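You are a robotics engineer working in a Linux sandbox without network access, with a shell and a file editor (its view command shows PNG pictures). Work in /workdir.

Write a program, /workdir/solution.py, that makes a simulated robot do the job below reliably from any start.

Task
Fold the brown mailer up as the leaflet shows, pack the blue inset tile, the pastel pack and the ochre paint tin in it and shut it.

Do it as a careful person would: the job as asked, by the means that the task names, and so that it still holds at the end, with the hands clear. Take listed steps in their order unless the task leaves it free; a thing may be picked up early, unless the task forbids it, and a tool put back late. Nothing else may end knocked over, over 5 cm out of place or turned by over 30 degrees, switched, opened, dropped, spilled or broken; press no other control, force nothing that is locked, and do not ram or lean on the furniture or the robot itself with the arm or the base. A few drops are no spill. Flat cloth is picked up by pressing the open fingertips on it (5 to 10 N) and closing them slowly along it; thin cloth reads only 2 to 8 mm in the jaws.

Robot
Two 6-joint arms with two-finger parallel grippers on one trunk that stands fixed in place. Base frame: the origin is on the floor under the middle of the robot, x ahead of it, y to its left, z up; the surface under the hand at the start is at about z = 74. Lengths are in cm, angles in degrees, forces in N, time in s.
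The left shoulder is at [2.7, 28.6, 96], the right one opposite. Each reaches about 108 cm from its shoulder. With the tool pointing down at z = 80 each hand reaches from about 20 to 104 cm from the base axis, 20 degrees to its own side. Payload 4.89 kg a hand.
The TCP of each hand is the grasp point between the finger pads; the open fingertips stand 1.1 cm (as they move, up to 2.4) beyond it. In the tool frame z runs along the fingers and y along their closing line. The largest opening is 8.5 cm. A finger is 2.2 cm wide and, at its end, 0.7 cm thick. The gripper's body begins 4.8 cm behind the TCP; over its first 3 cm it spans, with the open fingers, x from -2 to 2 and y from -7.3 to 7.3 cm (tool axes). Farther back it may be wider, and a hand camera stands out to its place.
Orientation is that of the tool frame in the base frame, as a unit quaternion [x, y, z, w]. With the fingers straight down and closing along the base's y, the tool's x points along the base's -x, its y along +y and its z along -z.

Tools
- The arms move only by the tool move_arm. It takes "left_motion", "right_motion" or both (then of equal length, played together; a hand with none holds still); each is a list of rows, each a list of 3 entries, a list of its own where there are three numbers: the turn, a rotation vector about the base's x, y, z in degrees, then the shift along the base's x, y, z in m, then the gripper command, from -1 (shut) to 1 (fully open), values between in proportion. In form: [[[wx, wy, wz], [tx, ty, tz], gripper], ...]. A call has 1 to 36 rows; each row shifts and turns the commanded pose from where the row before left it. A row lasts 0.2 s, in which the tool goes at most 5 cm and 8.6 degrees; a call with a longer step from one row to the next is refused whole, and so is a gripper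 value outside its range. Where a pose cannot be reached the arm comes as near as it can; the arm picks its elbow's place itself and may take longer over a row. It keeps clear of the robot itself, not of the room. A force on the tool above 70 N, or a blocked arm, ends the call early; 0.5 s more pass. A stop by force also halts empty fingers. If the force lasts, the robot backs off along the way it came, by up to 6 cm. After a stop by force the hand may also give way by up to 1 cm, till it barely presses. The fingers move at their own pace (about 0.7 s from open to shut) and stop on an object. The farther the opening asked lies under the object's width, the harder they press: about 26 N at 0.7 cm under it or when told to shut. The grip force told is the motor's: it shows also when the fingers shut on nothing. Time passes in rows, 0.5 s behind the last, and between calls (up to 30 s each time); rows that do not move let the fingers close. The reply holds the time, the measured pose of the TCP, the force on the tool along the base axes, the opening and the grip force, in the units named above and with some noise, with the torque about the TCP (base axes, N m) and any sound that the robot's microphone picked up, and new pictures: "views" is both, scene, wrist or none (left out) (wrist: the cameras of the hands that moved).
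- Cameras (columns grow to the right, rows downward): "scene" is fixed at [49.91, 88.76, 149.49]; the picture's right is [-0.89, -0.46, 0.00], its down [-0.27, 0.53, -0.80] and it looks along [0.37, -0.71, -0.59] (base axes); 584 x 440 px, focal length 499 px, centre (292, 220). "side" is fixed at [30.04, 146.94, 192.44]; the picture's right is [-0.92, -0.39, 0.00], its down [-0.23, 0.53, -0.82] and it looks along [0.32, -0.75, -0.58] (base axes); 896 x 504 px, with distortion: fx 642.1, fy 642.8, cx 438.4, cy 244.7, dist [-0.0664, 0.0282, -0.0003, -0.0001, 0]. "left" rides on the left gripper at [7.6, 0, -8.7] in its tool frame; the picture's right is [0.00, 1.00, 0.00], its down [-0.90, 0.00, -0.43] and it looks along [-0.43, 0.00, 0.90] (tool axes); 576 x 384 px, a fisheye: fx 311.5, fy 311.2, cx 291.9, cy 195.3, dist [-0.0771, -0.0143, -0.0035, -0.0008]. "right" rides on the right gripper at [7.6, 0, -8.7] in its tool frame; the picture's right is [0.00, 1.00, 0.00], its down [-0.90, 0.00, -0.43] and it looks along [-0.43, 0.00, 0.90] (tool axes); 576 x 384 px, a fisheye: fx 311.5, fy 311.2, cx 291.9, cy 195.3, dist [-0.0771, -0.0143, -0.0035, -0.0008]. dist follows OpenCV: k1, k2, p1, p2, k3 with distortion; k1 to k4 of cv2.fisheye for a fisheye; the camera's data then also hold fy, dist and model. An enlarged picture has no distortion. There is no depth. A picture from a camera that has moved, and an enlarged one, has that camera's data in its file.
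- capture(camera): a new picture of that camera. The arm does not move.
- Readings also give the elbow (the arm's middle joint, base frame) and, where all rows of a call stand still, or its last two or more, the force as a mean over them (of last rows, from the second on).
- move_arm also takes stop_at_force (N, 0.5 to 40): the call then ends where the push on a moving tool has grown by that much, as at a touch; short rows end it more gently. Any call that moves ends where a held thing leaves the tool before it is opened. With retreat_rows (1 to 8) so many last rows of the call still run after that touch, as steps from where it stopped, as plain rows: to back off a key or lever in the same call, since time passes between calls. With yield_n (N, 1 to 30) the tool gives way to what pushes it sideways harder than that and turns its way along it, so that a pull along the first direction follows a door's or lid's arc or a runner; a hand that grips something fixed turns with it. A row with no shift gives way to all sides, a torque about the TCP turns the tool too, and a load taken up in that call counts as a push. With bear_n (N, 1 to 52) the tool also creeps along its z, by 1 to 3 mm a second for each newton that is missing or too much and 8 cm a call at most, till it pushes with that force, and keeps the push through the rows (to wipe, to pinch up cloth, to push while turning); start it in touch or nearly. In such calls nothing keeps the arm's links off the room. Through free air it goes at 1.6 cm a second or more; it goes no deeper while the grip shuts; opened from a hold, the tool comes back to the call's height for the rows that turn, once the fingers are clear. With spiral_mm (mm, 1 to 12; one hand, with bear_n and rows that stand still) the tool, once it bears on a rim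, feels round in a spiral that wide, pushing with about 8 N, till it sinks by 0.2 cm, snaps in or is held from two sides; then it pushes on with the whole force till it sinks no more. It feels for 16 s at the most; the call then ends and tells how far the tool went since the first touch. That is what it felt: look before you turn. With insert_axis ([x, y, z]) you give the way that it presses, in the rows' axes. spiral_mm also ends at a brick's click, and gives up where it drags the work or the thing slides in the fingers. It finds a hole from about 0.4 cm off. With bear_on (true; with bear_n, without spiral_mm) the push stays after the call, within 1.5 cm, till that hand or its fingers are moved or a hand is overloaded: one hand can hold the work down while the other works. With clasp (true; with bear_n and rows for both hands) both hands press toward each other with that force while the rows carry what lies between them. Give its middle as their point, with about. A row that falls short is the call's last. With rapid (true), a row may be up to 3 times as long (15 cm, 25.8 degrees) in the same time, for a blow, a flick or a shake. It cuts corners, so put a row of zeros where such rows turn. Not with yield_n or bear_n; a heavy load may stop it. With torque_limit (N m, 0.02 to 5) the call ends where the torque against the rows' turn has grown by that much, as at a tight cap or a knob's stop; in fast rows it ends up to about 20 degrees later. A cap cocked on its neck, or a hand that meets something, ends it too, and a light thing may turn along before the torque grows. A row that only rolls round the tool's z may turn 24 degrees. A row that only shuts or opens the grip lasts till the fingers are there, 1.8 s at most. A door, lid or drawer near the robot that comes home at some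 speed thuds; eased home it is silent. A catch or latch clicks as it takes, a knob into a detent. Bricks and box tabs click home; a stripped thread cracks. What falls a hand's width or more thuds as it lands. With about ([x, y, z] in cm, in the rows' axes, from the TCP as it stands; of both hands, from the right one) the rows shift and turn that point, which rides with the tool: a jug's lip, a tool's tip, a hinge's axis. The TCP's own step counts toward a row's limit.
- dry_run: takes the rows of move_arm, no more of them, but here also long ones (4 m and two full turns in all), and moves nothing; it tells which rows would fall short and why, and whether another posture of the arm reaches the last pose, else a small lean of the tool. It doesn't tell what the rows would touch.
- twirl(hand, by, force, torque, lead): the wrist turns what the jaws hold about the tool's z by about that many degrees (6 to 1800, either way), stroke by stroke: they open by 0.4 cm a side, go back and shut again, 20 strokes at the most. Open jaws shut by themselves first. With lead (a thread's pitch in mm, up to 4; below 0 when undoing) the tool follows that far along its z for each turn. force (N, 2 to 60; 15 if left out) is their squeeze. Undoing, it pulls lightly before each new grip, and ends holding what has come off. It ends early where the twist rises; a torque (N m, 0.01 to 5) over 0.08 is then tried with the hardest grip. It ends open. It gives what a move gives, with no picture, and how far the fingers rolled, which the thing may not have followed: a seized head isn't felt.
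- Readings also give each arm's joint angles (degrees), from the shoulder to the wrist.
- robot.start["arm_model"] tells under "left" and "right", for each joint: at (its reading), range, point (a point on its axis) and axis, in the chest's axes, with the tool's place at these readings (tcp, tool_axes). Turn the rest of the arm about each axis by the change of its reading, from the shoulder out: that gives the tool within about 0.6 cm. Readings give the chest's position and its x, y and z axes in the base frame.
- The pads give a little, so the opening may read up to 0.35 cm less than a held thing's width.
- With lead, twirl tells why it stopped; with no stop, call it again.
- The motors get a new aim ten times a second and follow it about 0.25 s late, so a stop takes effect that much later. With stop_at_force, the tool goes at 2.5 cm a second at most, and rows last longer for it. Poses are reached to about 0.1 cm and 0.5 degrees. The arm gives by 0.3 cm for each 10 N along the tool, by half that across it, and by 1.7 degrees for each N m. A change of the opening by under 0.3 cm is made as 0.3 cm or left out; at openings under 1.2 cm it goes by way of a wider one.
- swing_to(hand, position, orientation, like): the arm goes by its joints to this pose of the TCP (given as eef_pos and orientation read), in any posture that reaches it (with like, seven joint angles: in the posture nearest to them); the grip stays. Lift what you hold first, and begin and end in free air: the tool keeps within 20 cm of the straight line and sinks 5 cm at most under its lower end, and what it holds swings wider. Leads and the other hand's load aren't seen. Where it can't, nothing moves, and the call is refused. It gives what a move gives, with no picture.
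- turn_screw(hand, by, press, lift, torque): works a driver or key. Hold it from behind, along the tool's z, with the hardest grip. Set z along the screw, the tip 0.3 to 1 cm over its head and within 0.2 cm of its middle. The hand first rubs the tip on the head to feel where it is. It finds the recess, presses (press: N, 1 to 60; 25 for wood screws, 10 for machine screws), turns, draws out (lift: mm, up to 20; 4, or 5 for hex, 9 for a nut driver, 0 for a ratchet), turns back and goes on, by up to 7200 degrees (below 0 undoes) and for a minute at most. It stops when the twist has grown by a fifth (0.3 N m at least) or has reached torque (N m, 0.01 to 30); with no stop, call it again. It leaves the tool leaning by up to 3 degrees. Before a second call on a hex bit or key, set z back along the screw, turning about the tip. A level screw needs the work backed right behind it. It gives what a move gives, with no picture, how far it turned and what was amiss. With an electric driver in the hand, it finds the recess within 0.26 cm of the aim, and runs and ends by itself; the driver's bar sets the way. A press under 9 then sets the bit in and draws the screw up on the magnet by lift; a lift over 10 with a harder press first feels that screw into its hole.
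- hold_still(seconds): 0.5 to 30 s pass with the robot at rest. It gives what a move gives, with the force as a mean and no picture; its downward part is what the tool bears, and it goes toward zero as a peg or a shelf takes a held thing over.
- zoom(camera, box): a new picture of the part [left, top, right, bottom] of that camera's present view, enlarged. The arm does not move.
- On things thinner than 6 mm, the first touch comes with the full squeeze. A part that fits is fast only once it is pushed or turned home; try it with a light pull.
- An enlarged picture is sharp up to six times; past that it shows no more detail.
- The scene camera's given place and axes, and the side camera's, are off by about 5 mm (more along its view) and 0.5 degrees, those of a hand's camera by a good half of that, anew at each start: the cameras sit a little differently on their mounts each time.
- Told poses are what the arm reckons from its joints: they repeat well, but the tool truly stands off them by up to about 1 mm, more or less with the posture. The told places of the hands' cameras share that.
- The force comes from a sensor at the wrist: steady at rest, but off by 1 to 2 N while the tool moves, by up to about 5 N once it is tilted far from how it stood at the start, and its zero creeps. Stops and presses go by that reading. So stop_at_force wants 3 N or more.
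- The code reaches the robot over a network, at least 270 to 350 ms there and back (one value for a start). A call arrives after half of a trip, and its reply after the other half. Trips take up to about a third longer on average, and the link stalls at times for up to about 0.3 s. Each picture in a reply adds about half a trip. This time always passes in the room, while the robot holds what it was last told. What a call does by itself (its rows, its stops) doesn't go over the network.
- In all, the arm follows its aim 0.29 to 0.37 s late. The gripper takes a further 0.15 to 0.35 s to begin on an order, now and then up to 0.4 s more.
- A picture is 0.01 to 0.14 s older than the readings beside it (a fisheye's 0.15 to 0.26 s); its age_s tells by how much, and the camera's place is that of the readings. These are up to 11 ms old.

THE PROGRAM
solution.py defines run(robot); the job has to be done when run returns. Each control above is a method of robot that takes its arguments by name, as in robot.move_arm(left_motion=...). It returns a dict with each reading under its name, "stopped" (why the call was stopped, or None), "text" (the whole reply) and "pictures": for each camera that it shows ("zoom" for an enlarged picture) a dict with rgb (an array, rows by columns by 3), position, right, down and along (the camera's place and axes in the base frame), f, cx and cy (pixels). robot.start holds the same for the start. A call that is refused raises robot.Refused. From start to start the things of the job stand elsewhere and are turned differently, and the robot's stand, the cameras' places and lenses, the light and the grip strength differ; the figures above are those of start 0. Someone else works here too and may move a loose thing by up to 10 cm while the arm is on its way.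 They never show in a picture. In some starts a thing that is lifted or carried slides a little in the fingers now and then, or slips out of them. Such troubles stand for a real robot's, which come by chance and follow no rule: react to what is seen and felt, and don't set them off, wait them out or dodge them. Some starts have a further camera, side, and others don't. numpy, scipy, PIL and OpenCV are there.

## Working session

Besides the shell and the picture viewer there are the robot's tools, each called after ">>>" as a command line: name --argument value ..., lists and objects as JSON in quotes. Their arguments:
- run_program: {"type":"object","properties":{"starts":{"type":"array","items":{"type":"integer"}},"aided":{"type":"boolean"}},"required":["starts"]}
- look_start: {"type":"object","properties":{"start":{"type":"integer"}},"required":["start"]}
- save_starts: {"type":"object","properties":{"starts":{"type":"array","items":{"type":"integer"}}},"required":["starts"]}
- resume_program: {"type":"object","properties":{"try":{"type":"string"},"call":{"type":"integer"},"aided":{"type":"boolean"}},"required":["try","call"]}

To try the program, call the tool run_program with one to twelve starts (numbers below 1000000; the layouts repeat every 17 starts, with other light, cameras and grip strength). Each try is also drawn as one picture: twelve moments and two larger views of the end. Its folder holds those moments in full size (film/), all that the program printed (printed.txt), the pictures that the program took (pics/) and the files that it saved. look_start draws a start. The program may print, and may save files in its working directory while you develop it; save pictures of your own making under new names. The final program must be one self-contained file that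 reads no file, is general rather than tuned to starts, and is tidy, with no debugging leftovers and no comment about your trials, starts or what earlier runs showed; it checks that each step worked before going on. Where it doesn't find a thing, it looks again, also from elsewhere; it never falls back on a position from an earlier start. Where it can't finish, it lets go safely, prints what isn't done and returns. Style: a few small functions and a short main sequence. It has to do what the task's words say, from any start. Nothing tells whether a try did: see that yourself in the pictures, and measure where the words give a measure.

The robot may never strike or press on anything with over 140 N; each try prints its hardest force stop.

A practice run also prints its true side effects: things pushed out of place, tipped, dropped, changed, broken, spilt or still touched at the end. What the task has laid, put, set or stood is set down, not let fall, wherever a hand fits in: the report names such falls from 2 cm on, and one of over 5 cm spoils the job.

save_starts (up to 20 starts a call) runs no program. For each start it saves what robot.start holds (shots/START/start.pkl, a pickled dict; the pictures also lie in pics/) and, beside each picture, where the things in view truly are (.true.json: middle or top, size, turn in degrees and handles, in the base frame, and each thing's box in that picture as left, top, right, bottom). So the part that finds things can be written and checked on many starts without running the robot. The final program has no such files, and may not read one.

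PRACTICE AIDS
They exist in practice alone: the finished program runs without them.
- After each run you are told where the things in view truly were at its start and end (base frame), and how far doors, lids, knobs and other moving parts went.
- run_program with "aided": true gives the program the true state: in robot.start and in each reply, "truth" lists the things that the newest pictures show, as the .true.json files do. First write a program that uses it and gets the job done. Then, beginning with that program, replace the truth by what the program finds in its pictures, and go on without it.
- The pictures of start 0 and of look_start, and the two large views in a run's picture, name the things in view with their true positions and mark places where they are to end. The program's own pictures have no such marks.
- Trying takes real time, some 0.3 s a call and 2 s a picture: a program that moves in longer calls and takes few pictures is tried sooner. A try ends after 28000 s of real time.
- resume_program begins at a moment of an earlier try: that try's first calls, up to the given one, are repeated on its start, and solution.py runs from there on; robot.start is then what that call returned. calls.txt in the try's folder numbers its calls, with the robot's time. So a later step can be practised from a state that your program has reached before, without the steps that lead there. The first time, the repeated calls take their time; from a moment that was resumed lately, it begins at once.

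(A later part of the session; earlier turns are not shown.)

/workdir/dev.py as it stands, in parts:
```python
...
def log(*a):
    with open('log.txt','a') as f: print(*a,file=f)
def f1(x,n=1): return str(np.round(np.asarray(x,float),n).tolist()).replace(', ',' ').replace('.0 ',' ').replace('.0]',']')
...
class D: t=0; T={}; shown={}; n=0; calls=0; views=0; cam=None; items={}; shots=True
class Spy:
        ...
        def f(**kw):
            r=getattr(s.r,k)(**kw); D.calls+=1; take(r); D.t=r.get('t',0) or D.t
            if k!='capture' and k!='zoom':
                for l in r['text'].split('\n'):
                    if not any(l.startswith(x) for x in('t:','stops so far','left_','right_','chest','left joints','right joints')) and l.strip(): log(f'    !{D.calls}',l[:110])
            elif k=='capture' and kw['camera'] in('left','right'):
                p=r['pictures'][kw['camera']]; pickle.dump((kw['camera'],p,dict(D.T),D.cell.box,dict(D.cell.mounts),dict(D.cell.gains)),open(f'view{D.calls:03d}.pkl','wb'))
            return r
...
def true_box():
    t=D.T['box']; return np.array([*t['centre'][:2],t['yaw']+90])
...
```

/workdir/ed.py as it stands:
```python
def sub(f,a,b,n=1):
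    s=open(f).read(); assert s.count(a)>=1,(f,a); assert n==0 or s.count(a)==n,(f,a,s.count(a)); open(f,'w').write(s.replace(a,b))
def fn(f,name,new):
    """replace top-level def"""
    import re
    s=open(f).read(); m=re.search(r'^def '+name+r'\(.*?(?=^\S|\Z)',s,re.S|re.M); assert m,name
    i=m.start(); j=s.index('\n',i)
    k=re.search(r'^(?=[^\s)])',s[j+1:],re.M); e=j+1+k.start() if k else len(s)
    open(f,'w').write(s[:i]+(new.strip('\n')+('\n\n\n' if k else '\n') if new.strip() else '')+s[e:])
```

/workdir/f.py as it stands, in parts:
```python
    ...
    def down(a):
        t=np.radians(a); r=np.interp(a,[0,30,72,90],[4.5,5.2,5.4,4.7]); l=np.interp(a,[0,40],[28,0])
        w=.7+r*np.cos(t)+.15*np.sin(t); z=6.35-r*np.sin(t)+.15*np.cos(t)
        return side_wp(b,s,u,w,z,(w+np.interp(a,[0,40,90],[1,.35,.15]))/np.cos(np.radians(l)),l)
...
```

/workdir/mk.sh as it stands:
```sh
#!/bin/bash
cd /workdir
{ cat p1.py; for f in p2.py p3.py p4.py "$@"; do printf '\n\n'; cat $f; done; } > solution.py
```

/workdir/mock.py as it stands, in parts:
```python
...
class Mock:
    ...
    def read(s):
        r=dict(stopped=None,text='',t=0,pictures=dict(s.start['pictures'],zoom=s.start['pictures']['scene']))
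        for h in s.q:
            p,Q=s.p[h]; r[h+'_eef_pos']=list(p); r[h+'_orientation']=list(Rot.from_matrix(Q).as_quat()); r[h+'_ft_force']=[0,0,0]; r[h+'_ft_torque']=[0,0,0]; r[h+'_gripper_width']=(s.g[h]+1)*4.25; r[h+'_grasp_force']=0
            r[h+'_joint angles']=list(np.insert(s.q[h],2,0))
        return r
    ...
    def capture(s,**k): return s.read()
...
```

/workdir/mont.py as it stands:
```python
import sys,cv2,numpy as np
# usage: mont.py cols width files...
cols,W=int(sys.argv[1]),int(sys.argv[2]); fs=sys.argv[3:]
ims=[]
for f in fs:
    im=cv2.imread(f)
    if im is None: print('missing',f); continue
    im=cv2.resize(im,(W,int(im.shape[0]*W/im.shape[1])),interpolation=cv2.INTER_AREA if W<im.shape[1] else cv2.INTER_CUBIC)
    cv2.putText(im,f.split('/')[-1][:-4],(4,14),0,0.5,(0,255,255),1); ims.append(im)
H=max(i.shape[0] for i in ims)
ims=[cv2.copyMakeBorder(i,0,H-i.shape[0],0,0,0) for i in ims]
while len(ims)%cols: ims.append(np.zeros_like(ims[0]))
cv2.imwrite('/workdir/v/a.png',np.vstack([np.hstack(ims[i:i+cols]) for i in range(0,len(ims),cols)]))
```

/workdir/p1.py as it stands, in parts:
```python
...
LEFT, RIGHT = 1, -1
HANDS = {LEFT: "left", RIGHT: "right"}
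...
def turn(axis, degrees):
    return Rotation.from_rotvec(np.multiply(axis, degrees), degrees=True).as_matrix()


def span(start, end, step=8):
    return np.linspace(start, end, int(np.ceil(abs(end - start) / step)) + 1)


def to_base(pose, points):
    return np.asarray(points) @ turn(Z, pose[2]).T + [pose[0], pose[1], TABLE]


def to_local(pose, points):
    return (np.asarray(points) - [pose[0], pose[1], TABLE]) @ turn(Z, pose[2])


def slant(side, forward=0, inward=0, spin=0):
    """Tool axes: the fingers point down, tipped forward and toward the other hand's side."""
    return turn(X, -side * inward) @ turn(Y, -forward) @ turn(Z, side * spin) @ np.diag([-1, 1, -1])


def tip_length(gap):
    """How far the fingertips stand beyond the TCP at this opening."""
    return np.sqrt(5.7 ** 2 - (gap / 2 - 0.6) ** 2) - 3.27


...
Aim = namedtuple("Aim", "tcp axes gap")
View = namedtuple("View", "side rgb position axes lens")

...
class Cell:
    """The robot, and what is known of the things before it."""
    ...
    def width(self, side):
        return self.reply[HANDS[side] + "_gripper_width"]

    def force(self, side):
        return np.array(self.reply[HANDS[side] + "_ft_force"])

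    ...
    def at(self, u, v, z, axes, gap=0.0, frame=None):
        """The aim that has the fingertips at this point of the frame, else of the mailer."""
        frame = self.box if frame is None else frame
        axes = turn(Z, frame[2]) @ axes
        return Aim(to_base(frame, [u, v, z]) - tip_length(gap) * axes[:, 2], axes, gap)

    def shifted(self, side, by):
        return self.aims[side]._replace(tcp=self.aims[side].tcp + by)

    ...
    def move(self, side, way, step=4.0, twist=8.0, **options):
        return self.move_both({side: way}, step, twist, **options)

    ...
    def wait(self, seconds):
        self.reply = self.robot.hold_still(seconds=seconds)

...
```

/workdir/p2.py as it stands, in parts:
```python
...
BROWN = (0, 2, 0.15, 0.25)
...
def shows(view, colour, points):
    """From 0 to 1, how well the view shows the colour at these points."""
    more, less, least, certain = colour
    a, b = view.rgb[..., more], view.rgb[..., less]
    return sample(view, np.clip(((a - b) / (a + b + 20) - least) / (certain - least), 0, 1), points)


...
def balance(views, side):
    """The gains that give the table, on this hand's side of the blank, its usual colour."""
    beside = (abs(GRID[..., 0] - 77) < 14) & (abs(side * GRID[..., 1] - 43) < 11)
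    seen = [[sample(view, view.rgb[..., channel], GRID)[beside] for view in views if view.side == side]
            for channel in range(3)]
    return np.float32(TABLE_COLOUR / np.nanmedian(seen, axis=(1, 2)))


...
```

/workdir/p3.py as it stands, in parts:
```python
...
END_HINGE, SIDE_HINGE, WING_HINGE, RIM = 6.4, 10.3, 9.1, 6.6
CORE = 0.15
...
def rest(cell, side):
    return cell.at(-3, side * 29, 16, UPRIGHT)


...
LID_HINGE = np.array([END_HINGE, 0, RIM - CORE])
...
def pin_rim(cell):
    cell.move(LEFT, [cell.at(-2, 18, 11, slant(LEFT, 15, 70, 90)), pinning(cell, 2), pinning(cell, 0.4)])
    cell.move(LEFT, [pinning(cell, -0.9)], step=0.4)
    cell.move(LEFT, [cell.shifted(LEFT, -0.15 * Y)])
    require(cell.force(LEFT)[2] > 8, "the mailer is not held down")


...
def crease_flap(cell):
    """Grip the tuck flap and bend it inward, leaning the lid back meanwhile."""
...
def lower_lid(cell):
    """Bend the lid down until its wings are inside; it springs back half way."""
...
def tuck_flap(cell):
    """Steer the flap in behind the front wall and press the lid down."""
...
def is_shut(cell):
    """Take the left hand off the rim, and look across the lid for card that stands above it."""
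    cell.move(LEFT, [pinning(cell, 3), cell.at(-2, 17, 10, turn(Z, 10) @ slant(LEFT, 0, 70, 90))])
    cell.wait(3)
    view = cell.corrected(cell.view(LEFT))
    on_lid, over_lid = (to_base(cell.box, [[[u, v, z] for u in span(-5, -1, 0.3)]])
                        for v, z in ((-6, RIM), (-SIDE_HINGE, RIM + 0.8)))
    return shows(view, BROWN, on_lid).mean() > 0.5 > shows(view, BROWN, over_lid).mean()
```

View /workdir/v/a.png

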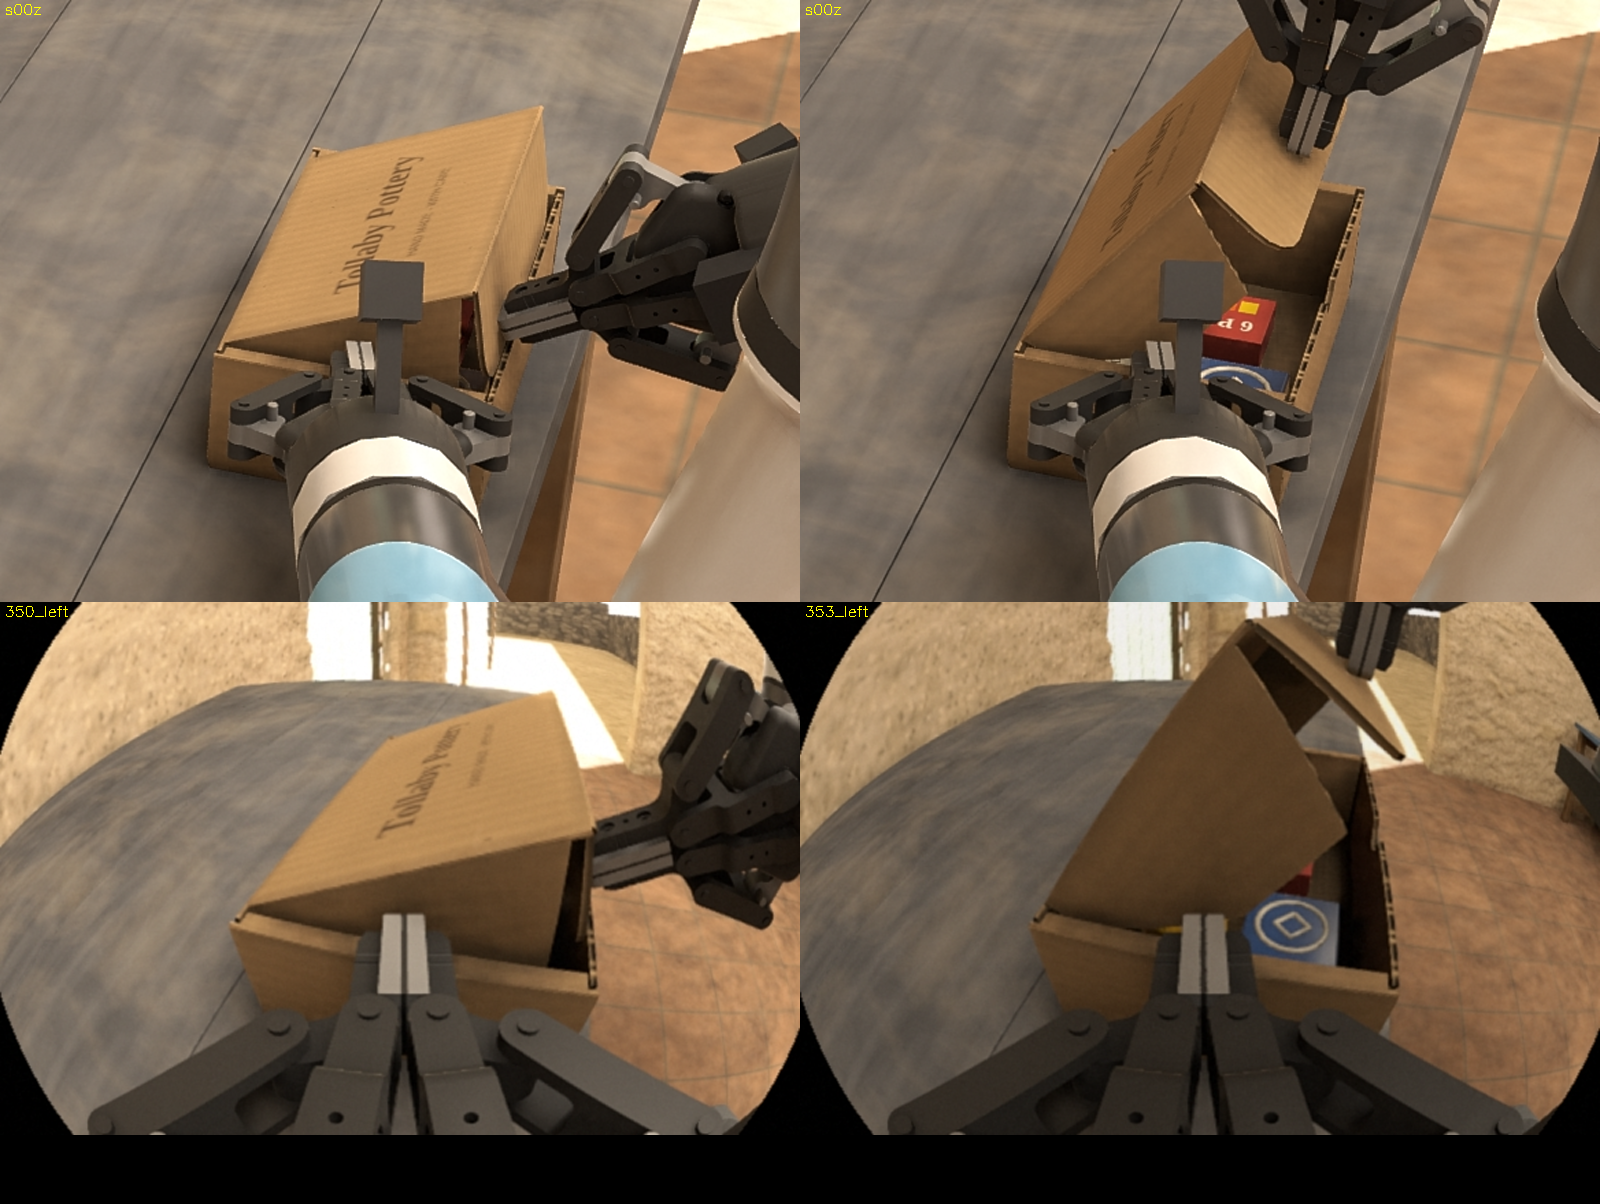

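```bash
cd /workdir && cat ed.py && cp p3.py old/p3_049.py && python3 - <<'E'
from ed import *
fn('p3.py','tuck_flap','''def tuck_flap(cell):
    """With one fingertip on the lid, steer the flap in behind the front wall by the other, and press the lid down."""
    def astride(lid, forward, gap):
        on_lid = LID_HINGE + turn(Y, -lid) @ [CORE, 4.5, 9.3]
        return cell.at(*(on_lid - turn(Y, -forward) @ X * gap / 2), slant(RIGHT, forward, 0, -90), gap)

    stages = [(34, -15, 5.6), (48, -5, 5.1), (52, 22, 3.3), (70, 35, 3.6), (70, 27, 6), (91, 27, 6)]
    cell.move(RIGHT, [cell.at(0, 4.5, 24, slant(RIGHT, 0, 0, -90), 5.6), astride(*stages[0])], step=2)
    for start, end in zip(stages, stages[1:]):
        if not cell.move(RIGHT, [astride(*stage) for stage in np.linspace(start, end, 9)], step=1, stop_at_force=14):
            break
    cell.wait(6)
    cell.move(RIGHT, [cell.shifted(RIGHT, 3 * Z)], step=0.5)
    cell.move(RIGHT, [cell.shifted(RIGHT, 12 * Z), rest(cell, RIGHT)])
''')
E
cat > t.py <<'E'
def resumed(robot):
    spy=Spy(robot); cell=Cell(spy)
    a,b=cell.aims[LEFT].tcp,cell.aims[RIGHT].tcp
    h=np.degrees(np.arctan2(*(a-b)[[1,0]]))-90
    cell.box=np.array([*((a+b)/2+turn(Z,h)@[3,0,0])[:2],h])
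    for s in HANDS: cell.aims[s]=rest(cell,s)._replace(gap=cell.aims[s].gap)
    return cell
_call=Cell.call
def call(s,plans,options):
    r=_call(s,plans,options)
    if D.trace:
        for c in ('scene','left'): s.robot.capture(camera=c)
        tb=true_box()
        log('  c',D.calls,''.join('LR'[k<0] for k in plans),'err',f1([*to_local(s.box,tb)[:2],tb[2]-s.box[2]]),*[f"{n}={D.T[n]['now']:.0f}" for n in('B','LID','TF','F') if n in D.T],'FL',f1(s.force(LEFT),0),'FR',f1(s.force(RIGHT),0),'w',f1(s.width(RIGHT),2))
    return r
Cell.call=call; D.trace=False; D.shots=False
ERR=[0,0,0]
def run(robot):
    cell=resumed(robot); log('box',f1(cell.box,2))
    pin_rim(cell); crease_flap(cell); lower_lid(cell); D.trace=True; cell.box=cell.box+ERR; tuck_flap(cell); cell.box=cell.box-ERR; D.trace=False; log(is_shut(cell))
    print(open('log.txt').read())
E
./mk.sh dev.py t.py; cat mock3.py | head -60
```

```text
def sub(f,a,b,n=1):
    s=open(f).read(); assert s.count(a)>=1,(f,a); assert n==0 or s.count(a)==n,(f,a,s.count(a)); open(f,'w').write(s.replace(a,b))
def fn(f,name,new):
    """replace top-level def"""
    import re
    s=open(f).read(); m=re.search(r'^def '+name+r'\(.*?(?=^\S|\Z)',s,re.S|re.M); assert m,name
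    i=m.start(); j=s.index('\n',i)
    k=re.search(r'^(?=[^\s)])',s[j+1:],re.M); e=j+1+k.start() if k else len(s)
    open(f,'w').write(s[:i]+(new.strip('\n')+('\n\n\n' if k else '\n') if new.strip() else '')+s[e:])
"""kinematic mock: fake vision from truth"""
import sys,os,json,numpy as np
from mock import *
import mock
sys.path.insert(0,'/workdir'); os.makedirs('/tmp/m',exist_ok=True); os.chdir('/tmp/m')
src=''.join(open(f'/workdir/p{i}.py').read() for i in(1,2,3,4))
def trial(n,edit=None):
    S={}; exec(compile(src,'solution_all','exec'),S); m=Mock(n); m.Refused=KeyError
    T={t['name']:np.array([*t['centre'][:2],t['yaw']]) for t in m.start['truth'] if 'centre' in t and 'yaw' in t}; T['box']=T['brown mailer']+[0,0,90]
    if edit: edit(T)
    S['require']=lambda *a:None; S['holds']=lambda *a:True
    def locate(cell,views,thing,near,within,calibrate=False):
        for k,t in S['ITEMS'].items():
            if t is thing: return cell.places.get(k,T[k])
        return T['box']
    S['locate']=locate; S['shows']=lambda *a:np.ones(1); S['is_shut']=(lambda f:lambda c:f(c) or True)(S['is_shut']); S['bare_table']=lambda v:S['GRID'][...,0]>63; S['balance']=lambda *a:np.ones(3,np.float32); S['table_edge']=lambda v:59; S['chart']=lambda *a:np.float32(S['GRID'][...,0]<59)
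    d=S['drag']
    def drag(cell,goal): d(cell,goal); T['box']=goal
    S['drag']=drag
    p=S['parking_spot']
    def ps(c,s,name,b): r=p(c,s,name,b); print('  park',name,f1(c.places[name],0),'->',f1(r,0)); return r
    S['parking_spot']=ps
    return S,m
if __name__=='__main__':
    for n in map(int,sys.argv[1:]):
        print('start',n); S,m=trial(n); S['run'](m); print('calls',m.k)
```

>>> resume_program --try "049_start52309" --call 279 --aided true

```text
start 52309: the program ran to its end; ended at 792 s after 44 calls; force stops 0; side effects: none; picture: runs/054_start52309/film.png
truly, at the start (base frame, cm): brown mailer middle [70.6, 3.4, 74.1], turned -101.0 degrees; blue inset tile middle [83.0, 28.3, 74.8], turned -108.0 degrees; brown mailer inside top [71.0, 3.3, 74.3], turned -101.0 degrees; pastel pack middle [67.7, -28.0, 74.8], turned 19.0 degrees; ochre paint tin middle [76.9, -32.4, 74.8], turned -62.0 degrees; brown mailer right front ear middle [59.0, -7.5, 74.1], turned to -0.0 degrees (shut 90.0, open 0.0); brown mailer right inner wall middle [66.8, -16.7, 74.1], turned to 0.0 degrees (shut 90.0, open 0.0); brown mailer right wall top middle [67.5, -13.3, 74.1], turned to 0.0 degrees (shut 90.0, open 0.0); brown mailer right outer wall middle [68.1, -9.9, 74.1], turned to 0.0 degrees (shut 90.0, open 0.0); brown mailer left inner wall middle [74.4, 23.4, 74.1], turned to 0.0 degrees (shut 90.0, open 0.0); brown mailer left front ear middle [63.7, 17.8, 74.1], turned to -0.0 degrees (shut 90.0, open 0.0); brown mailer left wall top middle [73.8, 20.1, 74.1], turned to 0.0 degrees (shut 90.0, open 0.0); brown mailer left outer wall middle [73.1, 16.6, 74.1], turned to 0.0 degrees (shut 90.0, open 0.0); brown mailer right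 back ear middle [77.5, -11.0, 74.1], turned to 0.0 degrees (shut 90.0, open 0.0); brown mailer front wall middle [61.3, 5.1, 74.1], turned to 0.0 degrees (shut 90.0, open 0.0); brown mailer left back ear middle [82.3, 14.3, 74.1], turned to 0.0 degrees (shut 90.0, open 0.0)
truly, at the end (base frame, cm): brown mailer middle [67.6, -4.7, 74.1], turned -89.0 degrees; blue inset tile middle [64.9, -1.8, 75.1], turned -89.0 degrees; pastel pack middle [68.2, -8.1, 75.1], turned 1.0 degrees; brown mailer left wall top middle [67.5, 5.3, 80.5], turned to 88.9 degrees (shut 90.0, open 0.0); brown mailer left outer wall middle [67.5, 5.7, 77.3], turned to 89.6 degrees (shut 90.0, open 0.0); brown mailer left lid wing middle [67.5, 4.4, 78.2], turned to 93.2 degrees (shut 90.0, open 0.0); brown mailer left inner wall middle [67.5, 5.0, 77.4], turned to 90.5 degrees (shut 90.0, open 0.0); brown mailer lid middle [67.7, -4.7, 80.6], turned to 88.7 degrees (shut 90.0, open 0.0); brown mailer tuck flap middle [61.5, -4.8, 77.9], turned to 90.8 degrees (shut 90.0, open 0.0); brown mailer front wall middle [61.2, -4.8, 77.3], turned to 89.4 degrees (shut 90.0, open 0.0); brown mailer right wall top middle [67.7, -14.7, 80.5], turned to 90.3 degrees (shut 90.0, open 0.0); brown mailer back wall middle [74.0, -4.6, 77.3], turned to 90.2 degrees (shut 90.0, open 0.0); brown mailer right outer wall middle [67.7, -15.0, 77.3], turned to 89.6 degrees (shut 90.0, open 0.0); brown mailer right lid wing middle [67.7, -13.7, 78.2], turned to 94.3 degrees (shut 90.0, open 0.0)
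truly, parts that move: brown mailer right front ear turns from 90 (shut) to 0 (open) degrees: -0 at the start, -0 to -0 on the way, -0 at the end; brown mailer right inner wall turns from 90 (shut) to 0 (open) degrees: 0 at the start, 0 to 88.8 on the way, 88.8 at the end; brown mailer right wall top turns from 90 (shut) to 0 (open) degrees: 0 at the start, 0 to 90.5 on the way, 90.3 at the end; brown mailer right outer wall turns from 90 (shut) to 0 (open) degrees: 0 at the start, 0 to 89.6 on the way, 89.6 at the end; brown mailer left inner wall turns from 90 (shut) to 0 (open) degrees: 0 at the start, 0 to 90.5 on the way, 90.5 at the end; brown mailer left front ear turns from 90 (shut) to 0 (open) degrees: -0 at the start, -0 to 90 on the way, 90 at the end; brown mailer left wall top turns from 90 (shut) to 0 (open) degrees: 0 at the start, 0 to 89 on the way, 88.9 at the end; brown mailer left outer wall turns from 90 (shut) to 0 (open) degrees: 0 at the start, 0 to 90.4 on the way, 89.6 at the end
box [67.42 -4.46 0.66]
3 pin_rim  B=90 F=90 eBL=90 eFL=90 iL=90 iR=89 oL=90 oR=90 tL=89 tR=90 wL=93 wR=94 err[0.2 -0 0.3]
    TF^114
12 crease_flap  LID=-8 TF=67 err[0.2 -0.1 0.3]
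16 lower_lid  LID=42 err[0.2 -0.2 0.3]
  c 19 R err [0.2 -0.2 0.3] B=91 LID=42 TF=67 F=90 FL [-1 3 18] FR [0 1 2] w 5.59
  c 22 R err [0.2 -0.2 0.3] B=91 LID=47 TF=71 F=90 FL [-0 2 18] FR [-0 -0 1] w 5.04
  c 25 R err [0.2 -0.2 0.3] B=89 LID=54 TF=110 F=90 FL [-0 3 17] FR [-3 -2 0] w 3.35
  c 28 R err [0.2 -0.2 0.3] B=89 LID=70 TF=103 F=90 FL [-0 3 18] FR [-2 -1 -1] w 3.64
  c 31 R err [0.2 -0.2 0.3] B=90 LID=70 TF=101 F=90 FL [-0 3 18] FR [1 -1 -3] w 6.03
  c 34 R err [0.2 -0.2 0.3] B=90 LID=89 TF=91 F=89 FL [0 2 18] FR [-0 -1 -1] w 6.03
  c 38 R err [0.2 -0.2 0.3] B=90 LID=89 TF=91 F=89 FL [-0 3 18] FR [1 -1 -3] w 6.03
  c 41 R err [0.2 -0.2 0.3] B=90 LID=89 TF=91 F=89 FL [-0 3 18] FR [-1 0 0] w 0.0
41 tuck_flap  LID=89 TF=91 err[0.2 -0.2 0.3]
44 is_shut  err[0.2 -0.2 0.3]
True
```

```bash
cd /workdir && python3 - <<'E'
from ed import *
sub('p3.py','[(34, -15, 5.6), (48, -5, 5.1), (52, 22, 3.3), (70, 35, 3.6), (70, 27, 6), (91, 27, 6)]','[(34, -15, 5.6), (48, -5, 5.1), (52, 26, 2.8), (70, 38, 3.1), (70, 23, 6), (95, 28, 6)]')
sub('t.py','ERR=[0,0,0]','ERR=[-0.5,0,0]')
E
./mk.sh dev.py t.py
```

```text
(no output)
```

>>> resume_program --try "049_start52309" --call 279 --aided true

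```text
start 52309: the program ran to its end; ended at 794 s after 44 calls; force stops 0; side effects: none; picture: runs/055_start52309/film.png
truly, at the start (base frame, cm): brown mailer middle [70.6, 3.4, 74.1], turned -101.0 degrees; blue inset tile middle [83.0, 28.3, 74.8], turned -108.0 degrees; brown mailer inside top [71.0, 3.3, 74.3], turned -101.0 degrees; pastel pack middle [67.7, -28.0, 74.8], turned 19.0 degrees; ochre paint tin middle [76.9, -32.4, 74.8], turned -62.0 degrees; brown mailer right front ear middle [59.0, -7.5, 74.1], turned to -0.0 degrees (shut 90.0, open 0.0); brown mailer right inner wall middle [66.8, -16.7, 74.1], turned to 0.0 degrees (shut 90.0, open 0.0); brown mailer right wall top middle [67.5, -13.3, 74.1], turned to 0.0 degrees (shut 90.0, open 0.0); brown mailer right outer wall middle [68.1, -9.9, 74.1], turned to 0.0 degrees (shut 90.0, open 0.0); brown mailer left inner wall middle [74.4, 23.4, 74.1], turned to 0.0 degrees (shut 90.0, open 0.0); brown mailer left front ear middle [63.7, 17.8, 74.1], turned to -0.0 degrees (shut 90.0, open 0.0); brown mailer left wall top middle [73.8, 20.1, 74.1], turned to 0.0 degrees (shut 90.0, open 0.0); brown mailer left outer wall middle [73.1, 16.6, 74.1], turned to 0.0 degrees (shut 90.0, open 0.0); brown mailer right back ear middle [77.5, -11.0, 74.1], turned to 0.0 degrees (shut 90.0, open 0.0); brown mailer front wall middle [61.3, 5.1, 74.1], turned to 0.0 degrees (shut 90.0, open 0.0); brown mailer left back ear middle [82.3, 14.3, 74.1], turned to 0.0 degrees (shut 90.0, open 0.0)
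truly, at the end (base frame, cm): brown mailer middle [67.6, -4.7, 74.1], turned -89.0 degrees; blue inset tile middle [64.9, -1.8, 75.1], turned -89.0 degrees; pastel pack middle [68.2, -8.1, 75.1], turned 1.0 degrees; brown mailer left wall top middle [67.5, 5.3, 80.5], turned to 88.9 degrees (shut 90.0, open 0.0); brown mailer left outer wall middle [67.5, 5.7, 77.3], turned to 89.6 degrees (shut 90.0, open 0.0); brown mailer left inner wall middle [67.5, 5.0, 77.4], turned to 90.5 degrees (shut 90.0, open 0.0); brown mailer left lid wing middle [67.6, 4.4, 77.9], turned to 93.2 degrees (shut 90.0, open 0.0); brown mailer lid middle [67.7, -4.7, 80.2], turned to 91.5 degrees (shut 90.0, open 0.0); brown mailer tuck flap middle [61.5, -4.7, 77.2], turned to 88.1 degrees (shut 90.0, open 0.0); brown mailer front wall middle [61.2, -4.7, 77.3], turned to 89.4 degrees (shut 90.0, open 0.0); brown mailer right wall top middle [67.7, -14.7, 80.5], turned to 90.3 degrees (shut 90.0, open 0.0); brown mailer back wall middle [74.0, -4.6, 77.3], turned to 90.6 degrees (shut 90.0, open 0.0); brown mailer right outer wall middle [67.7, -15.0, 77.3], turned to 89.6 degrees (shut 90.0, open 0.0); brown mailer right inner wall middle [67.7, -14.3, 77.3], turned to 89.0 degrees (shut 90.0, open 0.0); brown mailer right lid wing middle [67.8, -13.7, 77.9], turned to 94.3 degrees (shut 90.0, open 0.0)
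truly, parts that move: brown mailer right front ear turns from 90 (shut) to 0 (open) degrees: -0 at the start, -0 to -0 on the way, -0 at the end; brown mailer right inner wall turns from 90 (shut) to 0 (open) degrees: 0 at the start, 0 to 89 on the way, 89 at the end; brown mailer right wall top turns from 90 (shut) to 0 (open) degrees: 0 at the start, 0 to 90.5 on the way, 90.3 at the end; brown mailer right outer wall turns from 90 (shut) to 0 (open) degrees: 0 at the start, 0 to 89.6 on the way, 89.6 at the end; brown mailer left inner wall turns from 90 (shut) to 0 (open) degrees: 0 at the start, 0 to 90.5 on the way, 90.5 at the end; brown mailer left front ear turns from 90 (shut) to 0 (open) degrees: -0 at the start, -0 to 90 on the way, 90 at the end; brown mailer left wall top turns from 90 (shut) to 0 (open) degrees: 0 at the start, 0 to 89 on the way, 88.9 at the end; brown mailer left outer wall turns from 90 (shut) to 0 (open) degrees: 0 at the start, 0 to 90.4 on the way, 89.6 at the end
box [67.42 -4.46 0.66]
3 pin_rim  B=90 F=90 eBL=90 eFL=90 iL=90 iR=89 oL=90 oR=90 tL=89 tR=90 wL=93 wR=94 err[0.2 -0 0.3]
    TF^114
12 crease_flap  LID=-8 TF=67 err[0.2 -0.1 0.3]
16 lower_lid  LID=42 err[0.2 -0.1 0.3]
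  c 19 R err [0.7 -0.2 0.3] B=91 LID=42 TF=67 F=90 FL [-1 2 17] FR [0 0 2] w 5.59
  c 22 R err [0.7 -0.2 0.3] B=91 LID=48 TF=67 F=90 FL [-1 2 18] FR [1 0 1] w 5.04
  c 25 R err [0.7 -0.3 0.3] B=88 LID=56 TF=110 F=90 FL [-0 2 17] FR [-3 -1 0] w 2.81
  c 28 R err [0.7 -0.3 0.3] B=89 LID=71 TF=101 F=90 FL [-0 3 17] FR [-2 -4 -2] w 3.17
  c 31 R err [0.7 -0.3 0.3] B=90 LID=71 TF=101 F=90 FL [-0 2 17] FR [0 -1 -2] w 6.03
  c 34 R err [0.7 -0.3 0.3] B=91 LID=92 TF=88 F=89 FL [-0 3 17] FR [-1 -0 1] w 6.03
  c 38 R err [0.7 -0.3 0.3] B=91 LID=92 TF=88 F=89 FL [-0 2 18] FR [1 -2 -3] w 6.03
  c 41 R err [0.7 -0.3 0.3] B=91 LID=92 TF=88 F=89 FL [-0 3 18] FR [0 0 -0] w 0.0
41 tuck_flap  LID=92 TF=88 err[0.7 -0.3 0.3]
44 is_shut  err[0.2 -0.2 0.3]
True
```

```bash
cd /workdir && python3 - <<'E'
from ed import *
sub('p3.py','(95, 28, 6)]','(94, 28, 6)]')
sub('p3.py','[CORE, 4.5, 9.3]','[CORE, 4.5, 9.1]')
sub('t.py','ERR=[-0.5,0,0]','ERR=[0.6,0,0]')
E
./mk.sh dev.py t.py
cat > shut_test.py <<'E'
import glob,json,sys,numpy as np,cv2
exec(open('p1.py').read()+open('p2.py').read()+open('p3.py').read())
def load(f):
    j=json.load(open(f[:-4]+'.json')); rgb=cv2.imread(f)[...,::-1].astype(np.float32)
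    return View(LEFT,rgb,np.array(j['position']),np.column_stack([j[k] for k in('right','down','along')]),j)
for d in sorted(glob.glob('runs/04[689]_*')):
    fs=sorted(f for f in glob.glob(d+'/pics/*_left.png') if '/000' not in f)
    g=balance([load(f) for f in fs[:3]],LEFT); v=load(fs[-1]); v=v._replace(rgb=v.rgb*g)
    ax=turn(Z,10)@slant(LEFT,0,70,90); rel=np.array([-2,17,10])-tip_length(0)*ax[:,2]+ax@[7.6,0,-8.7]
    h=np.degrees(np.arctan2(*v.axes[[1,0],0])-np.arctan2(*ax[[1,0],1])); h=(h+180)%360-180
    box=np.array([*(v.position-turn(Z,h)@rel)[:2],h])
    o=[shows(v,BROWN,to_base(box,[[[u,vv,z] for u in span(a,b,0.3)]])).mean() for a,b,vv,z in((-5,5,-6,RIM),(-5,-1,-10.3,RIM+.8),(-5,5,-10.3,RIM+.8),(-4,4,-10.3,RIM+1),(-4,4,-10.3,RIM+1.3))]
    print(d[5:],np.round(box,1),np.round(o,2))
E
python3 shut_test.py
```

```text
046_start30101 [67.2 -4.5  1.3] [1. 0. 0. 0. 0.]
046_start30102 [67.7 -4.1  1.2] [1. 0. 0. 0. 0.]
046_start30103 [67.8 -4.1  1.7] [1. 0. 0. 0. 0.]
046_start30104 [68.4 -4.  -0.8] [1. 0. 0. 0. 0.]
046_start30105 [67.6 -4.3  1.9] [1. 0. 0. 0. 0.]
046_start30106 [67.5 -3.9  1.4] [1. 0. 0. 0. 0.]
046_start30107 [67.2 -4.6  0.3] [1. 0. 0. 0. 0.]
046_start30108 [67.9 -4.3  0.2] [1. 0. 0. 0. 0.]
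046_start30109 [67.4 -4.6 -1.6] [1. 0. 0. 0. 0.]
046_start30110 [67.7 -4.6  1.3] [1. 0. 0. 0. 0.]
048_start30111 [67.8 -4.5 -0.3] [1. 0. 0. 0. 0.]
048_start30112 [67.6 -4.4  0.9] [1. 0. 0. 0. 0.]
048_start30113 [67.7 -4.1  1.6] [1. 0. 0. 0. 0.]
048_start30114 [68.6 -4.  -1.4] [1. 0. 0. 0. 0.]
048_start30115 [68.1 -4.3 -0.8] [1. 0. 0. 0. 0.]
048_start30116 [67.7 -4.8 -0.2] [1. 0. 0. 0. 0.]
048_start30117 [67.6 -4.4  0.3] [1. 0. 0. 0. 0.]
048_start41200 [67.4 -4.4 -0.4] [1. 0. 0. 0. 0.]
048_start41201 [67.7 -4.2  0.2] [1. 0. 0. 0. 0.]
048_start41202 [67.4 -4.3  0.7] [1. 0. 0. 0. 0.]
048_start41203 [67.8 -4.4  1.3] [1. 0. 0. 0. 0.]
048_start41204 [67.6 -4.2  1.4] [1. 0. 0. 0. 0.]
049_start52305 [67.9 -4.4  2.4] [1. 0. 0. 0. 0.]
049_start52306 [67.6 -4.5 -2. ] [1. 0. 0. 0. 0.]
049_start52307 [68.1 -4.4  2.2] [1. 0. 0. 0. 0.]
049_start52308 [67.6 -4.   0.3] [0.7  0.91 0.95 1.   1.  ]
049_start52309 [67.4 -4.5  0.7] [0.94 0.01 0.43 0.43 0.48]
049_start52310 [67.9 -4.2 -1. ] [1. 0. 0. 0. 0.]
049_start52311 [68.2 -4.5 -0.4] [1. 0. 0. 0. 0.]
049_start52312 [67.3 -4.2  1.3] [1. 0. 0. 0. 0.]
049_start52313 [68.  -4.4 -2.2] [1. 0. 0. 0. 0.]
049_start52314 [67.5 -4.1  0.8] [1. 0. 0. 0. 0.]
049_start52315 [67.6 -4.3  0.4] [1. 0. 0. 0. 0.]
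049_start52316 [67.9 -4.4 -1.2] [1. 0. 0. 0. 0.]
```

>>> resume_program --try "049_start52308" --call 284 --aided true

```text
start 52308: the program ran to its end; ended at 796 s after 44 calls; force stops 0; side effects: none; picture: runs/056_start52308/film.png
truly, at the start (base frame, cm): brown mailer middle [74.4, -7.4, 74.1], turned -67.0 degrees; blue inset tile middle [75.7, 29.7, 74.8], turned -78.0 degrees; brown mailer inside top [74.8, -7.2, 74.3], turned -67.0 degrees; pastel pack middle [68.9, -33.5, 74.8], turned 30.0 degrees; ochre paint tin middle [95.7, -24.7, 74.8], turned -65.0 degrees; brown mailer left inner wall middle [66.5, 11.5, 74.1], turned to 0.0 degrees (shut 90.0, open 0.0); brown mailer left front ear middle [60.7, 0.9, 74.1], turned to -0.0 degrees (shut 90.0, open 0.0); brown mailer left wall top middle [67.8, 8.3, 74.1], turned to 0.0 degrees (shut 90.0, open 0.0); brown mailer left outer wall middle [69.2, 5.1, 74.1], turned to 0.0 degrees (shut 90.0, open 0.0); brown mailer right front ear middle [70.7, -22.9, 74.1], turned to -0.0 degrees (shut 90.0, open 0.0); brown mailer left back ear middle [78.1, 8.1, 74.1], turned to 0.0 degrees (shut 90.0, open 0.0); brown mailer front wall middle [65.6, -11.0, 74.1], turned to 0.0 degrees (shut 90.0, open 0.0); brown mailer right wall top middle [81.0, -23.0, 74.1], turned to 0.0 degrees (shut 90.0, open 0.0); brown mailer right outer wall middle [79.6, -19.8, 74.1], turned to 0.0 degrees (shut 90.0, open 0.0); brown mailer right inner wall middle [82.3, -26.2, 74.1], turned to 0.0 degrees (shut 90.0, open 0.0); brown mailer back wall middle [83.2, -3.7, 74.1], turned to -0.0 degrees (shut 90.0, open 0.0)
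truly, at the end (base frame, cm): brown mailer middle [67.5, -4.1, 74.1], turned -90.0 degrees; blue inset tile middle [64.9, -0.9, 75.1], turned -89.0 degrees; pastel pack middle [67.8, -7.3, 75.1], turned 0.0 degrees; ochre paint tin middle [70.2, -1.1, 75.1], turned -75.0 degrees; brown mailer left wall top middle [67.4, 5.9, 80.5], turned to 87.9 degrees (shut 90.0, open 0.0); brown mailer left outer wall middle [67.4, 6.2, 77.3], turned to 89.6 degrees (shut 90.0, open 0.0); brown mailer left front ear middle [63.8, 5.8, 77.2], turned to 89.6 degrees (shut 90.0, open 0.0); brown mailer left inner wall middle [67.4, 5.5, 77.4], turned to 91.4 degrees (shut 90.0, open 0.0); brown mailer left lid wing middle [67.4, 4.9, 77.9], turned to 92.9 degrees (shut 90.0, open 0.0); brown mailer lid middle [67.5, -4.1, 80.2], turned to 91.2 degrees (shut 90.0, open 0.0); brown mailer tuck flap middle [61.4, -4.2, 77.2], turned to 88.4 degrees (shut 90.0, open 0.0); brown mailer front wall middle [61.0, -4.2, 77.3], turned to 89.4 degrees (shut 90.0, open 0.0); brown mailer right wall top middle [67.6, -14.2, 80.4], turned to 91.5 degrees (shut 90.0, open 0.0); brown mailer back wall middle [73.8, -4.1, 77.3], turned to 90.9 degrees (shut 90.0, open 0.0); brown mailer right outer wall middle [67.6, -14.5, 77.3], turned to 89.6 degrees (shut 90.0, open 0.0); brown mailer right inner wall middle [67.6, -13.8, 77.3], turned to 87.9 degrees (shut 90.0, open 0.0)
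truly, parts that move: brown mailer left inner wall turns from 90 (shut) to 0 (open) degrees: 0 at the start, 0 to 91.4 on the way, 91.4 at the end; brown mailer left front ear turns from 90 (shut) to 0 (open) degrees: -0 at the start, -0 to 90 on the way, 89.6 at the end; brown mailer left wall top turns from 90 (shut) to 0 (open) degrees: 0 at the start, 0 to 88 on the way, 87.9 at the end; brown mailer left outer wall turns from 90 (shut) to 0 (open) degrees: 0 at the start, 0 to 90.4 on the way, 89.6 at the end; brown mailer right front ear turns from 90 (shut) to 0 (open) degrees: -0 at the start, -0 to -0 on the way, -0 at the end; brown mailer left back ear turns from 90 (shut) to 0 (open) degrees: 0 at the start, 0 to 90 on the way, 89.6 at the end; brown mailer front wall turns from 90 (shut) to 0 (open) degrees: 0 at the start, 0 to 90 on the way, 89.4 at the end; brown mailer right wall top turns from 90 (shut) to 0 (open) degrees: 0 at the start, 0 to 91.7 on the way, 91.5 at the end
box [67.41 -3.95 0.18]
3 pin_rim  B=90 F=90 eBL=90 eFL=90 iL=91 iR=88 oL=90 oR=90 tL=88 tR=92 wL=93 wR=94 err[0.1 -0.1 -0.2]
    TF^114
12 crease_flap  LID=-8 TF=67 err[-0 -0.2 -0.2]
16 lower_lid  LID=42 err[-0 -0.2 -0.2]
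  c 19 R err [-0.6 -0.2 -0.2] B=91 LID=42 TF=67 F=90 FL [1 -0 14] FR [0 1 0] w 5.59
  c 22 R err [-0.6 -0.2 -0.2] B=90 LID=50 TF=76 F=90 FL [1 0 14] FR [-2 -1 2] w 5.09
  c 25 R err [-0.5 -0.2 -0.2] B=86 LID=57 TF=132 F=90 FL [2 -0 14] FR [-6 0 3] w 2.83
  c 28 R err [-0.5 -0.2 -0.2] B=89 LID=69 TF=126 F=90 FL [2 0 14] FR [-4 -1 1] w 3.17
  c 31 R err [-0.5 -0.2 -0.2] B=91 LID=66 TF=103 F=89 FL [1 0 15] FR [1 0 2] w 6.07
  c 34 R err [-0.5 -0.2 -0.2] B=91 LID=91 TF=88 F=89 FL [1 -0 14] FR [-1 0 3] w 6.07
  c 38 R err [-0.5 -0.2 -0.2] B=91 LID=91 TF=88 F=89 FL [1 0 15] FR [-1 0 -1] w 6.05
  c 41 R err [-0.5 -0.2 -0.2] B=91 LID=91 TF=88 F=89 FL [0 1 15] FR [-0 1 -0] w 0.0
41 tuck_flap  LID=91 TF=88 err[-0.5 -0.2 -0.2]
44 is_shut  err[0.1 -0.2 -0.2]
True
```

```bash
cd /workdir && python3 - <<'E'
from ed import *
sub('p3.py','(70, 23, 6)','(73, 22, 6)')
sub('p3.py','for u in span(-5, -1, 0.3)]])','for u in span(-5, 5, 0.3)]])')
sub('p3.py','return shows(view, BROWN, on_lid).mean() > 0.5 > shows(view, BROWN, over_lid).mean()','return shows(view, BROWN, on_lid).mean() > 0.8 and shows(view, BROWN, over_lid).mean() < 0.15')
sub('t.py','ERR=[0.6,0,0]','ERR=[-1.7,0,0]')
sub('t.py',"log(is_shut(cell))","log(is_shut(cell)); pin_rim(cell); D.trace=True; tuck_flap(cell); D.trace=False; log(is_shut(cell))")
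E
./mk.sh dev.py t.py
```

```text
(no output)
```

>>> resume_program --try "049_start52308" --call 284 --aided true

```text
start 52308: the program crashed; ended at 791 s after 41 calls; force stops 0; side effects: order box left side is still touched; picture: runs/057_start52308/film.png
truly, at the start (base frame, cm): brown mailer middle [74.4, -7.4, 74.1], turned -67.0 degrees; blue inset tile middle [75.7, 29.7, 74.8], turned -78.0 degrees; brown mailer inside top [74.8, -7.2, 74.3], turned -67.0 degrees; pastel pack middle [68.9, -33.5, 74.8], turned 30.0 degrees; ochre paint tin middle [95.7, -24.7, 74.8], turned -65.0 degrees; brown mailer left inner wall middle [66.5, 11.5, 74.1], turned to 0.0 degrees (shut 90.0, open 0.0); brown mailer left front ear middle [60.7, 0.9, 74.1], turned to -0.0 degrees (shut 90.0, open 0.0); brown mailer left wall top middle [67.8, 8.3, 74.1], turned to 0.0 degrees (shut 90.0, open 0.0); brown mailer left outer wall middle [69.2, 5.1, 74.1], turned to 0.0 degrees (shut 90.0, open 0.0); brown mailer right front ear middle [70.7, -22.9, 74.1], turned to -0.0 degrees (shut 90.0, open 0.0); brown mailer left back ear middle [78.1, 8.1, 74.1], turned to 0.0 degrees (shut 90.0, open 0.0); brown mailer front wall middle [65.6, -11.0, 74.1], turned to 0.0 degrees (shut 90.0, open 0.0); brown mailer right wall top middle [81.0, -23.0, 74.1], turned to 0.0 degrees (shut 90.0, open 0.0); brown mailer right outer wall middle [79.6, -19.8, 74.1], turned to 0.0 degrees (shut 90.0, open 0.0); brown mailer right inner wall middle [82.3, -26.2, 74.1], turned to 0.0 degrees (shut 90.0, open 0.0); brown mailer back wall middle [83.2, -3.7, 74.1], turned to -0.0 degrees (shut 90.0, open 0.0)
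truly, at the end (base frame, cm): brown mailer middle [68.1, -4.5, 74.1], turned -90.0 degrees; blue inset tile middle [65.6, -1.1, 75.1], turned -90.0 degrees; brown mailer inside top [68.5, -4.5, 74.3], turned -90.0 degrees; pastel pack middle [68.3, -7.7, 75.1], turned -1.0 degrees; ochre paint tin middle [70.8, -1.4, 75.1], turned -76.0 degrees; brown mailer left wall top middle [68.2, 5.6, 80.5], turned to 87.6 degrees (shut 90.0, open 0.0); brown mailer left lid wing middle [68.6, 4.6, 83.6], turned to 92.9 degrees (shut 90.0, open 0.0); brown mailer left outer wall middle [68.2, 5.9, 77.3], turned to 89.6 degrees (shut 90.0, open 0.0); brown mailer left inner wall middle [68.2, 5.2, 77.4], turned to 91.7 degrees (shut 90.0, open 0.0); brown mailer left back ear middle [71.7, 5.5, 77.2], turned to 89.6 degrees (shut 90.0, open 0.0); brown mailer lid middle [70.3, -4.5, 85.1], turned to 41.9 degrees (shut 90.0, open 0.0); brown mailer front wall middle [61.7, -4.4, 77.3], turned to 90.0 degrees (shut 90.0, open 0.0); brown mailer tuck flap middle [63.5, -4.4, 88.8], turned to 67.1 degrees (shut 90.0, open 0.0); brown mailer back wall middle [74.5, -4.5, 77.3], turned to 90.0 degrees (shut 90.0, open 0.0); brown mailer right lid wing middle [68.4, -13.5, 83.6], turned to 93.6 degrees (shut 90.0, open 0.0); brown mailer right wall top middle [68.1, -14.5, 80.4], turned to 91.6 degrees (shut 90.0, open 0.0)
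truly, parts that move: brown mailer left inner wall turns from 90 (shut) to 0 (open) degrees: 0 at the start, 0 to 91.7 on the way, 91.7 at the end; brown mailer left front ear turns from 90 (shut) to 0 (open) degrees: -0 at the start, -0 to 90 on the way, 89.6 at the end; brown mailer left wall top turns from 90 (shut) to 0 (open) degrees: 0 at the start, 0 to 88 on the way, 87.6 at the end; brown mailer left outer wall turns from 90 (shut) to 0 (open) degrees: 0 at the start, 0 to 90.4 on the way, 89.6 at the end; brown mailer right front ear turns from 90 (shut) to 0 (open) degrees: -0 at the start, -0 to -0 on the way, -0 at the end; brown mailer left back ear turns from 90 (shut) to 0 (open) degrees: 0 at the start, 0 to 90 on the way, 89.6 at the end; brown mailer front wall turns from 90 (shut) to 0 (open) degrees: 0 at the start, 0 to 90 on the way, 90 at the end; brown mailer right wall top turns from 90 (shut) to 0 (open) degrees: 0 at the start, 0 to 91.7 on the way, 91.6 at the end
Traceback (most recent call last):
  File "solution.py", line 1063, in run
    pin_rim(cell); crease_flap(cell); lower_lid(cell); D.trace=True; cell.box=cell.box+ERR; tuck_flap(cell); cell.box=cell.box-ERR; D.trace=False; log(is_shut(cell)); pin_rim(cell); D.trace=True; tuck_flap(cell); D.trace=False; log(is_shut(cell))
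                                                                                                                                                                       ~~~~~~~^^^^^^
  File "solution.py", line 1018, in g
    r=f(cell,*a,**k)
  File "solution.py", line 621, in pin_rim
    require(cell.force(LEFT)[2] > 8, "the mailer is not held down")
    ~~~~~~~^^^^^^^^^^^^^^^^^^^^^^^^^^^^^^^^^^^^^^^^^^^^^^^^^^^^^^^^
  File "solution.py", line 29, in require
    raise Unfinished(complaint)
<run_path>.Unfinished: the mailer is not held down
```

```bash
cd /workdir && cat runs/057_start52308/log.txt; ls runs/057_start52308/pics | grep left; python3 mont.py 4 440 $(ls runs/057_start52308/pics/*_left.png | tail -8)
```

```text
box [67.41 -3.95 0.18]
3 pin_rim  B=90 F=90 eBL=90 eFL=90 iL=91 iR=88 oL=90 oR=90 tL=88 tR=92 wL=93 wR=94 err[0.1 -0.1 -0.2]
    TF^114
12 crease_flap  LID=-8 TF=67 err[-0 -0.2 -0.2]
16 lower_lid  LID=42 err[-0 -0.2 -0.2]
  c 19 R err [1.7 -0.2 -0.2] B=91 LID=42 TF=67 F=90 FL [1 0 15] FR [0 1 -0] w 5.59
  c 22 R err [1.7 -0.2 -0.2] B=91 LID=52 TF=67 F=90 FL [1 -0 14] FR [0 0 0] w 5.04
    !23 stopped in row 9 (right hand): the held thing left the tool; the commanded pose is now the measured one
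  c 25 R err [1.8 -0.2 -0.2] B=90 LID=58 TF=94 F=90 FL [1 0 -1] FR [-3 0 1] w 2.71
    !26 stopped in row 1 (left hand): the force on the tool changed by as much as was asked; the commanded pose now li
  c 28 LR err [2.4 -0.4 -0.2] B=90 LID=60 TF=84 F=90 FL [0 -0 -3] FR [-2 0 1] w 2.76
  c 32 R err [2.4 -0.5 -0.2] B=90 LID=46 TF=68 F=90 FL [-0 -0 -3] FR [-1 0 -2] w 2.71
  c 35 R err [2.4 -0.5 -0.2] B=90 LID=42 TF=67 F=90 FL [0 -0 -3] FR [-0 0 -0] w 0.0
35 tuck_flap  err[2.4 -0.5 -0.2]
FAIL is_shut returned False
38 is_shut  err[0.7 -0.5 -0.2]
False
FAIL pin_rim the mailer is not held down
41 pin_rim  err[0.7 -0.6 -0.2]
352_left.json
352_left.png
355_left.json
355_left.png
358_left.json
358_left.png
361_left.json
361_left.png
365_left.json
365_left.png
368_left.json
368_left.png
371_left.json
371_left.png
```

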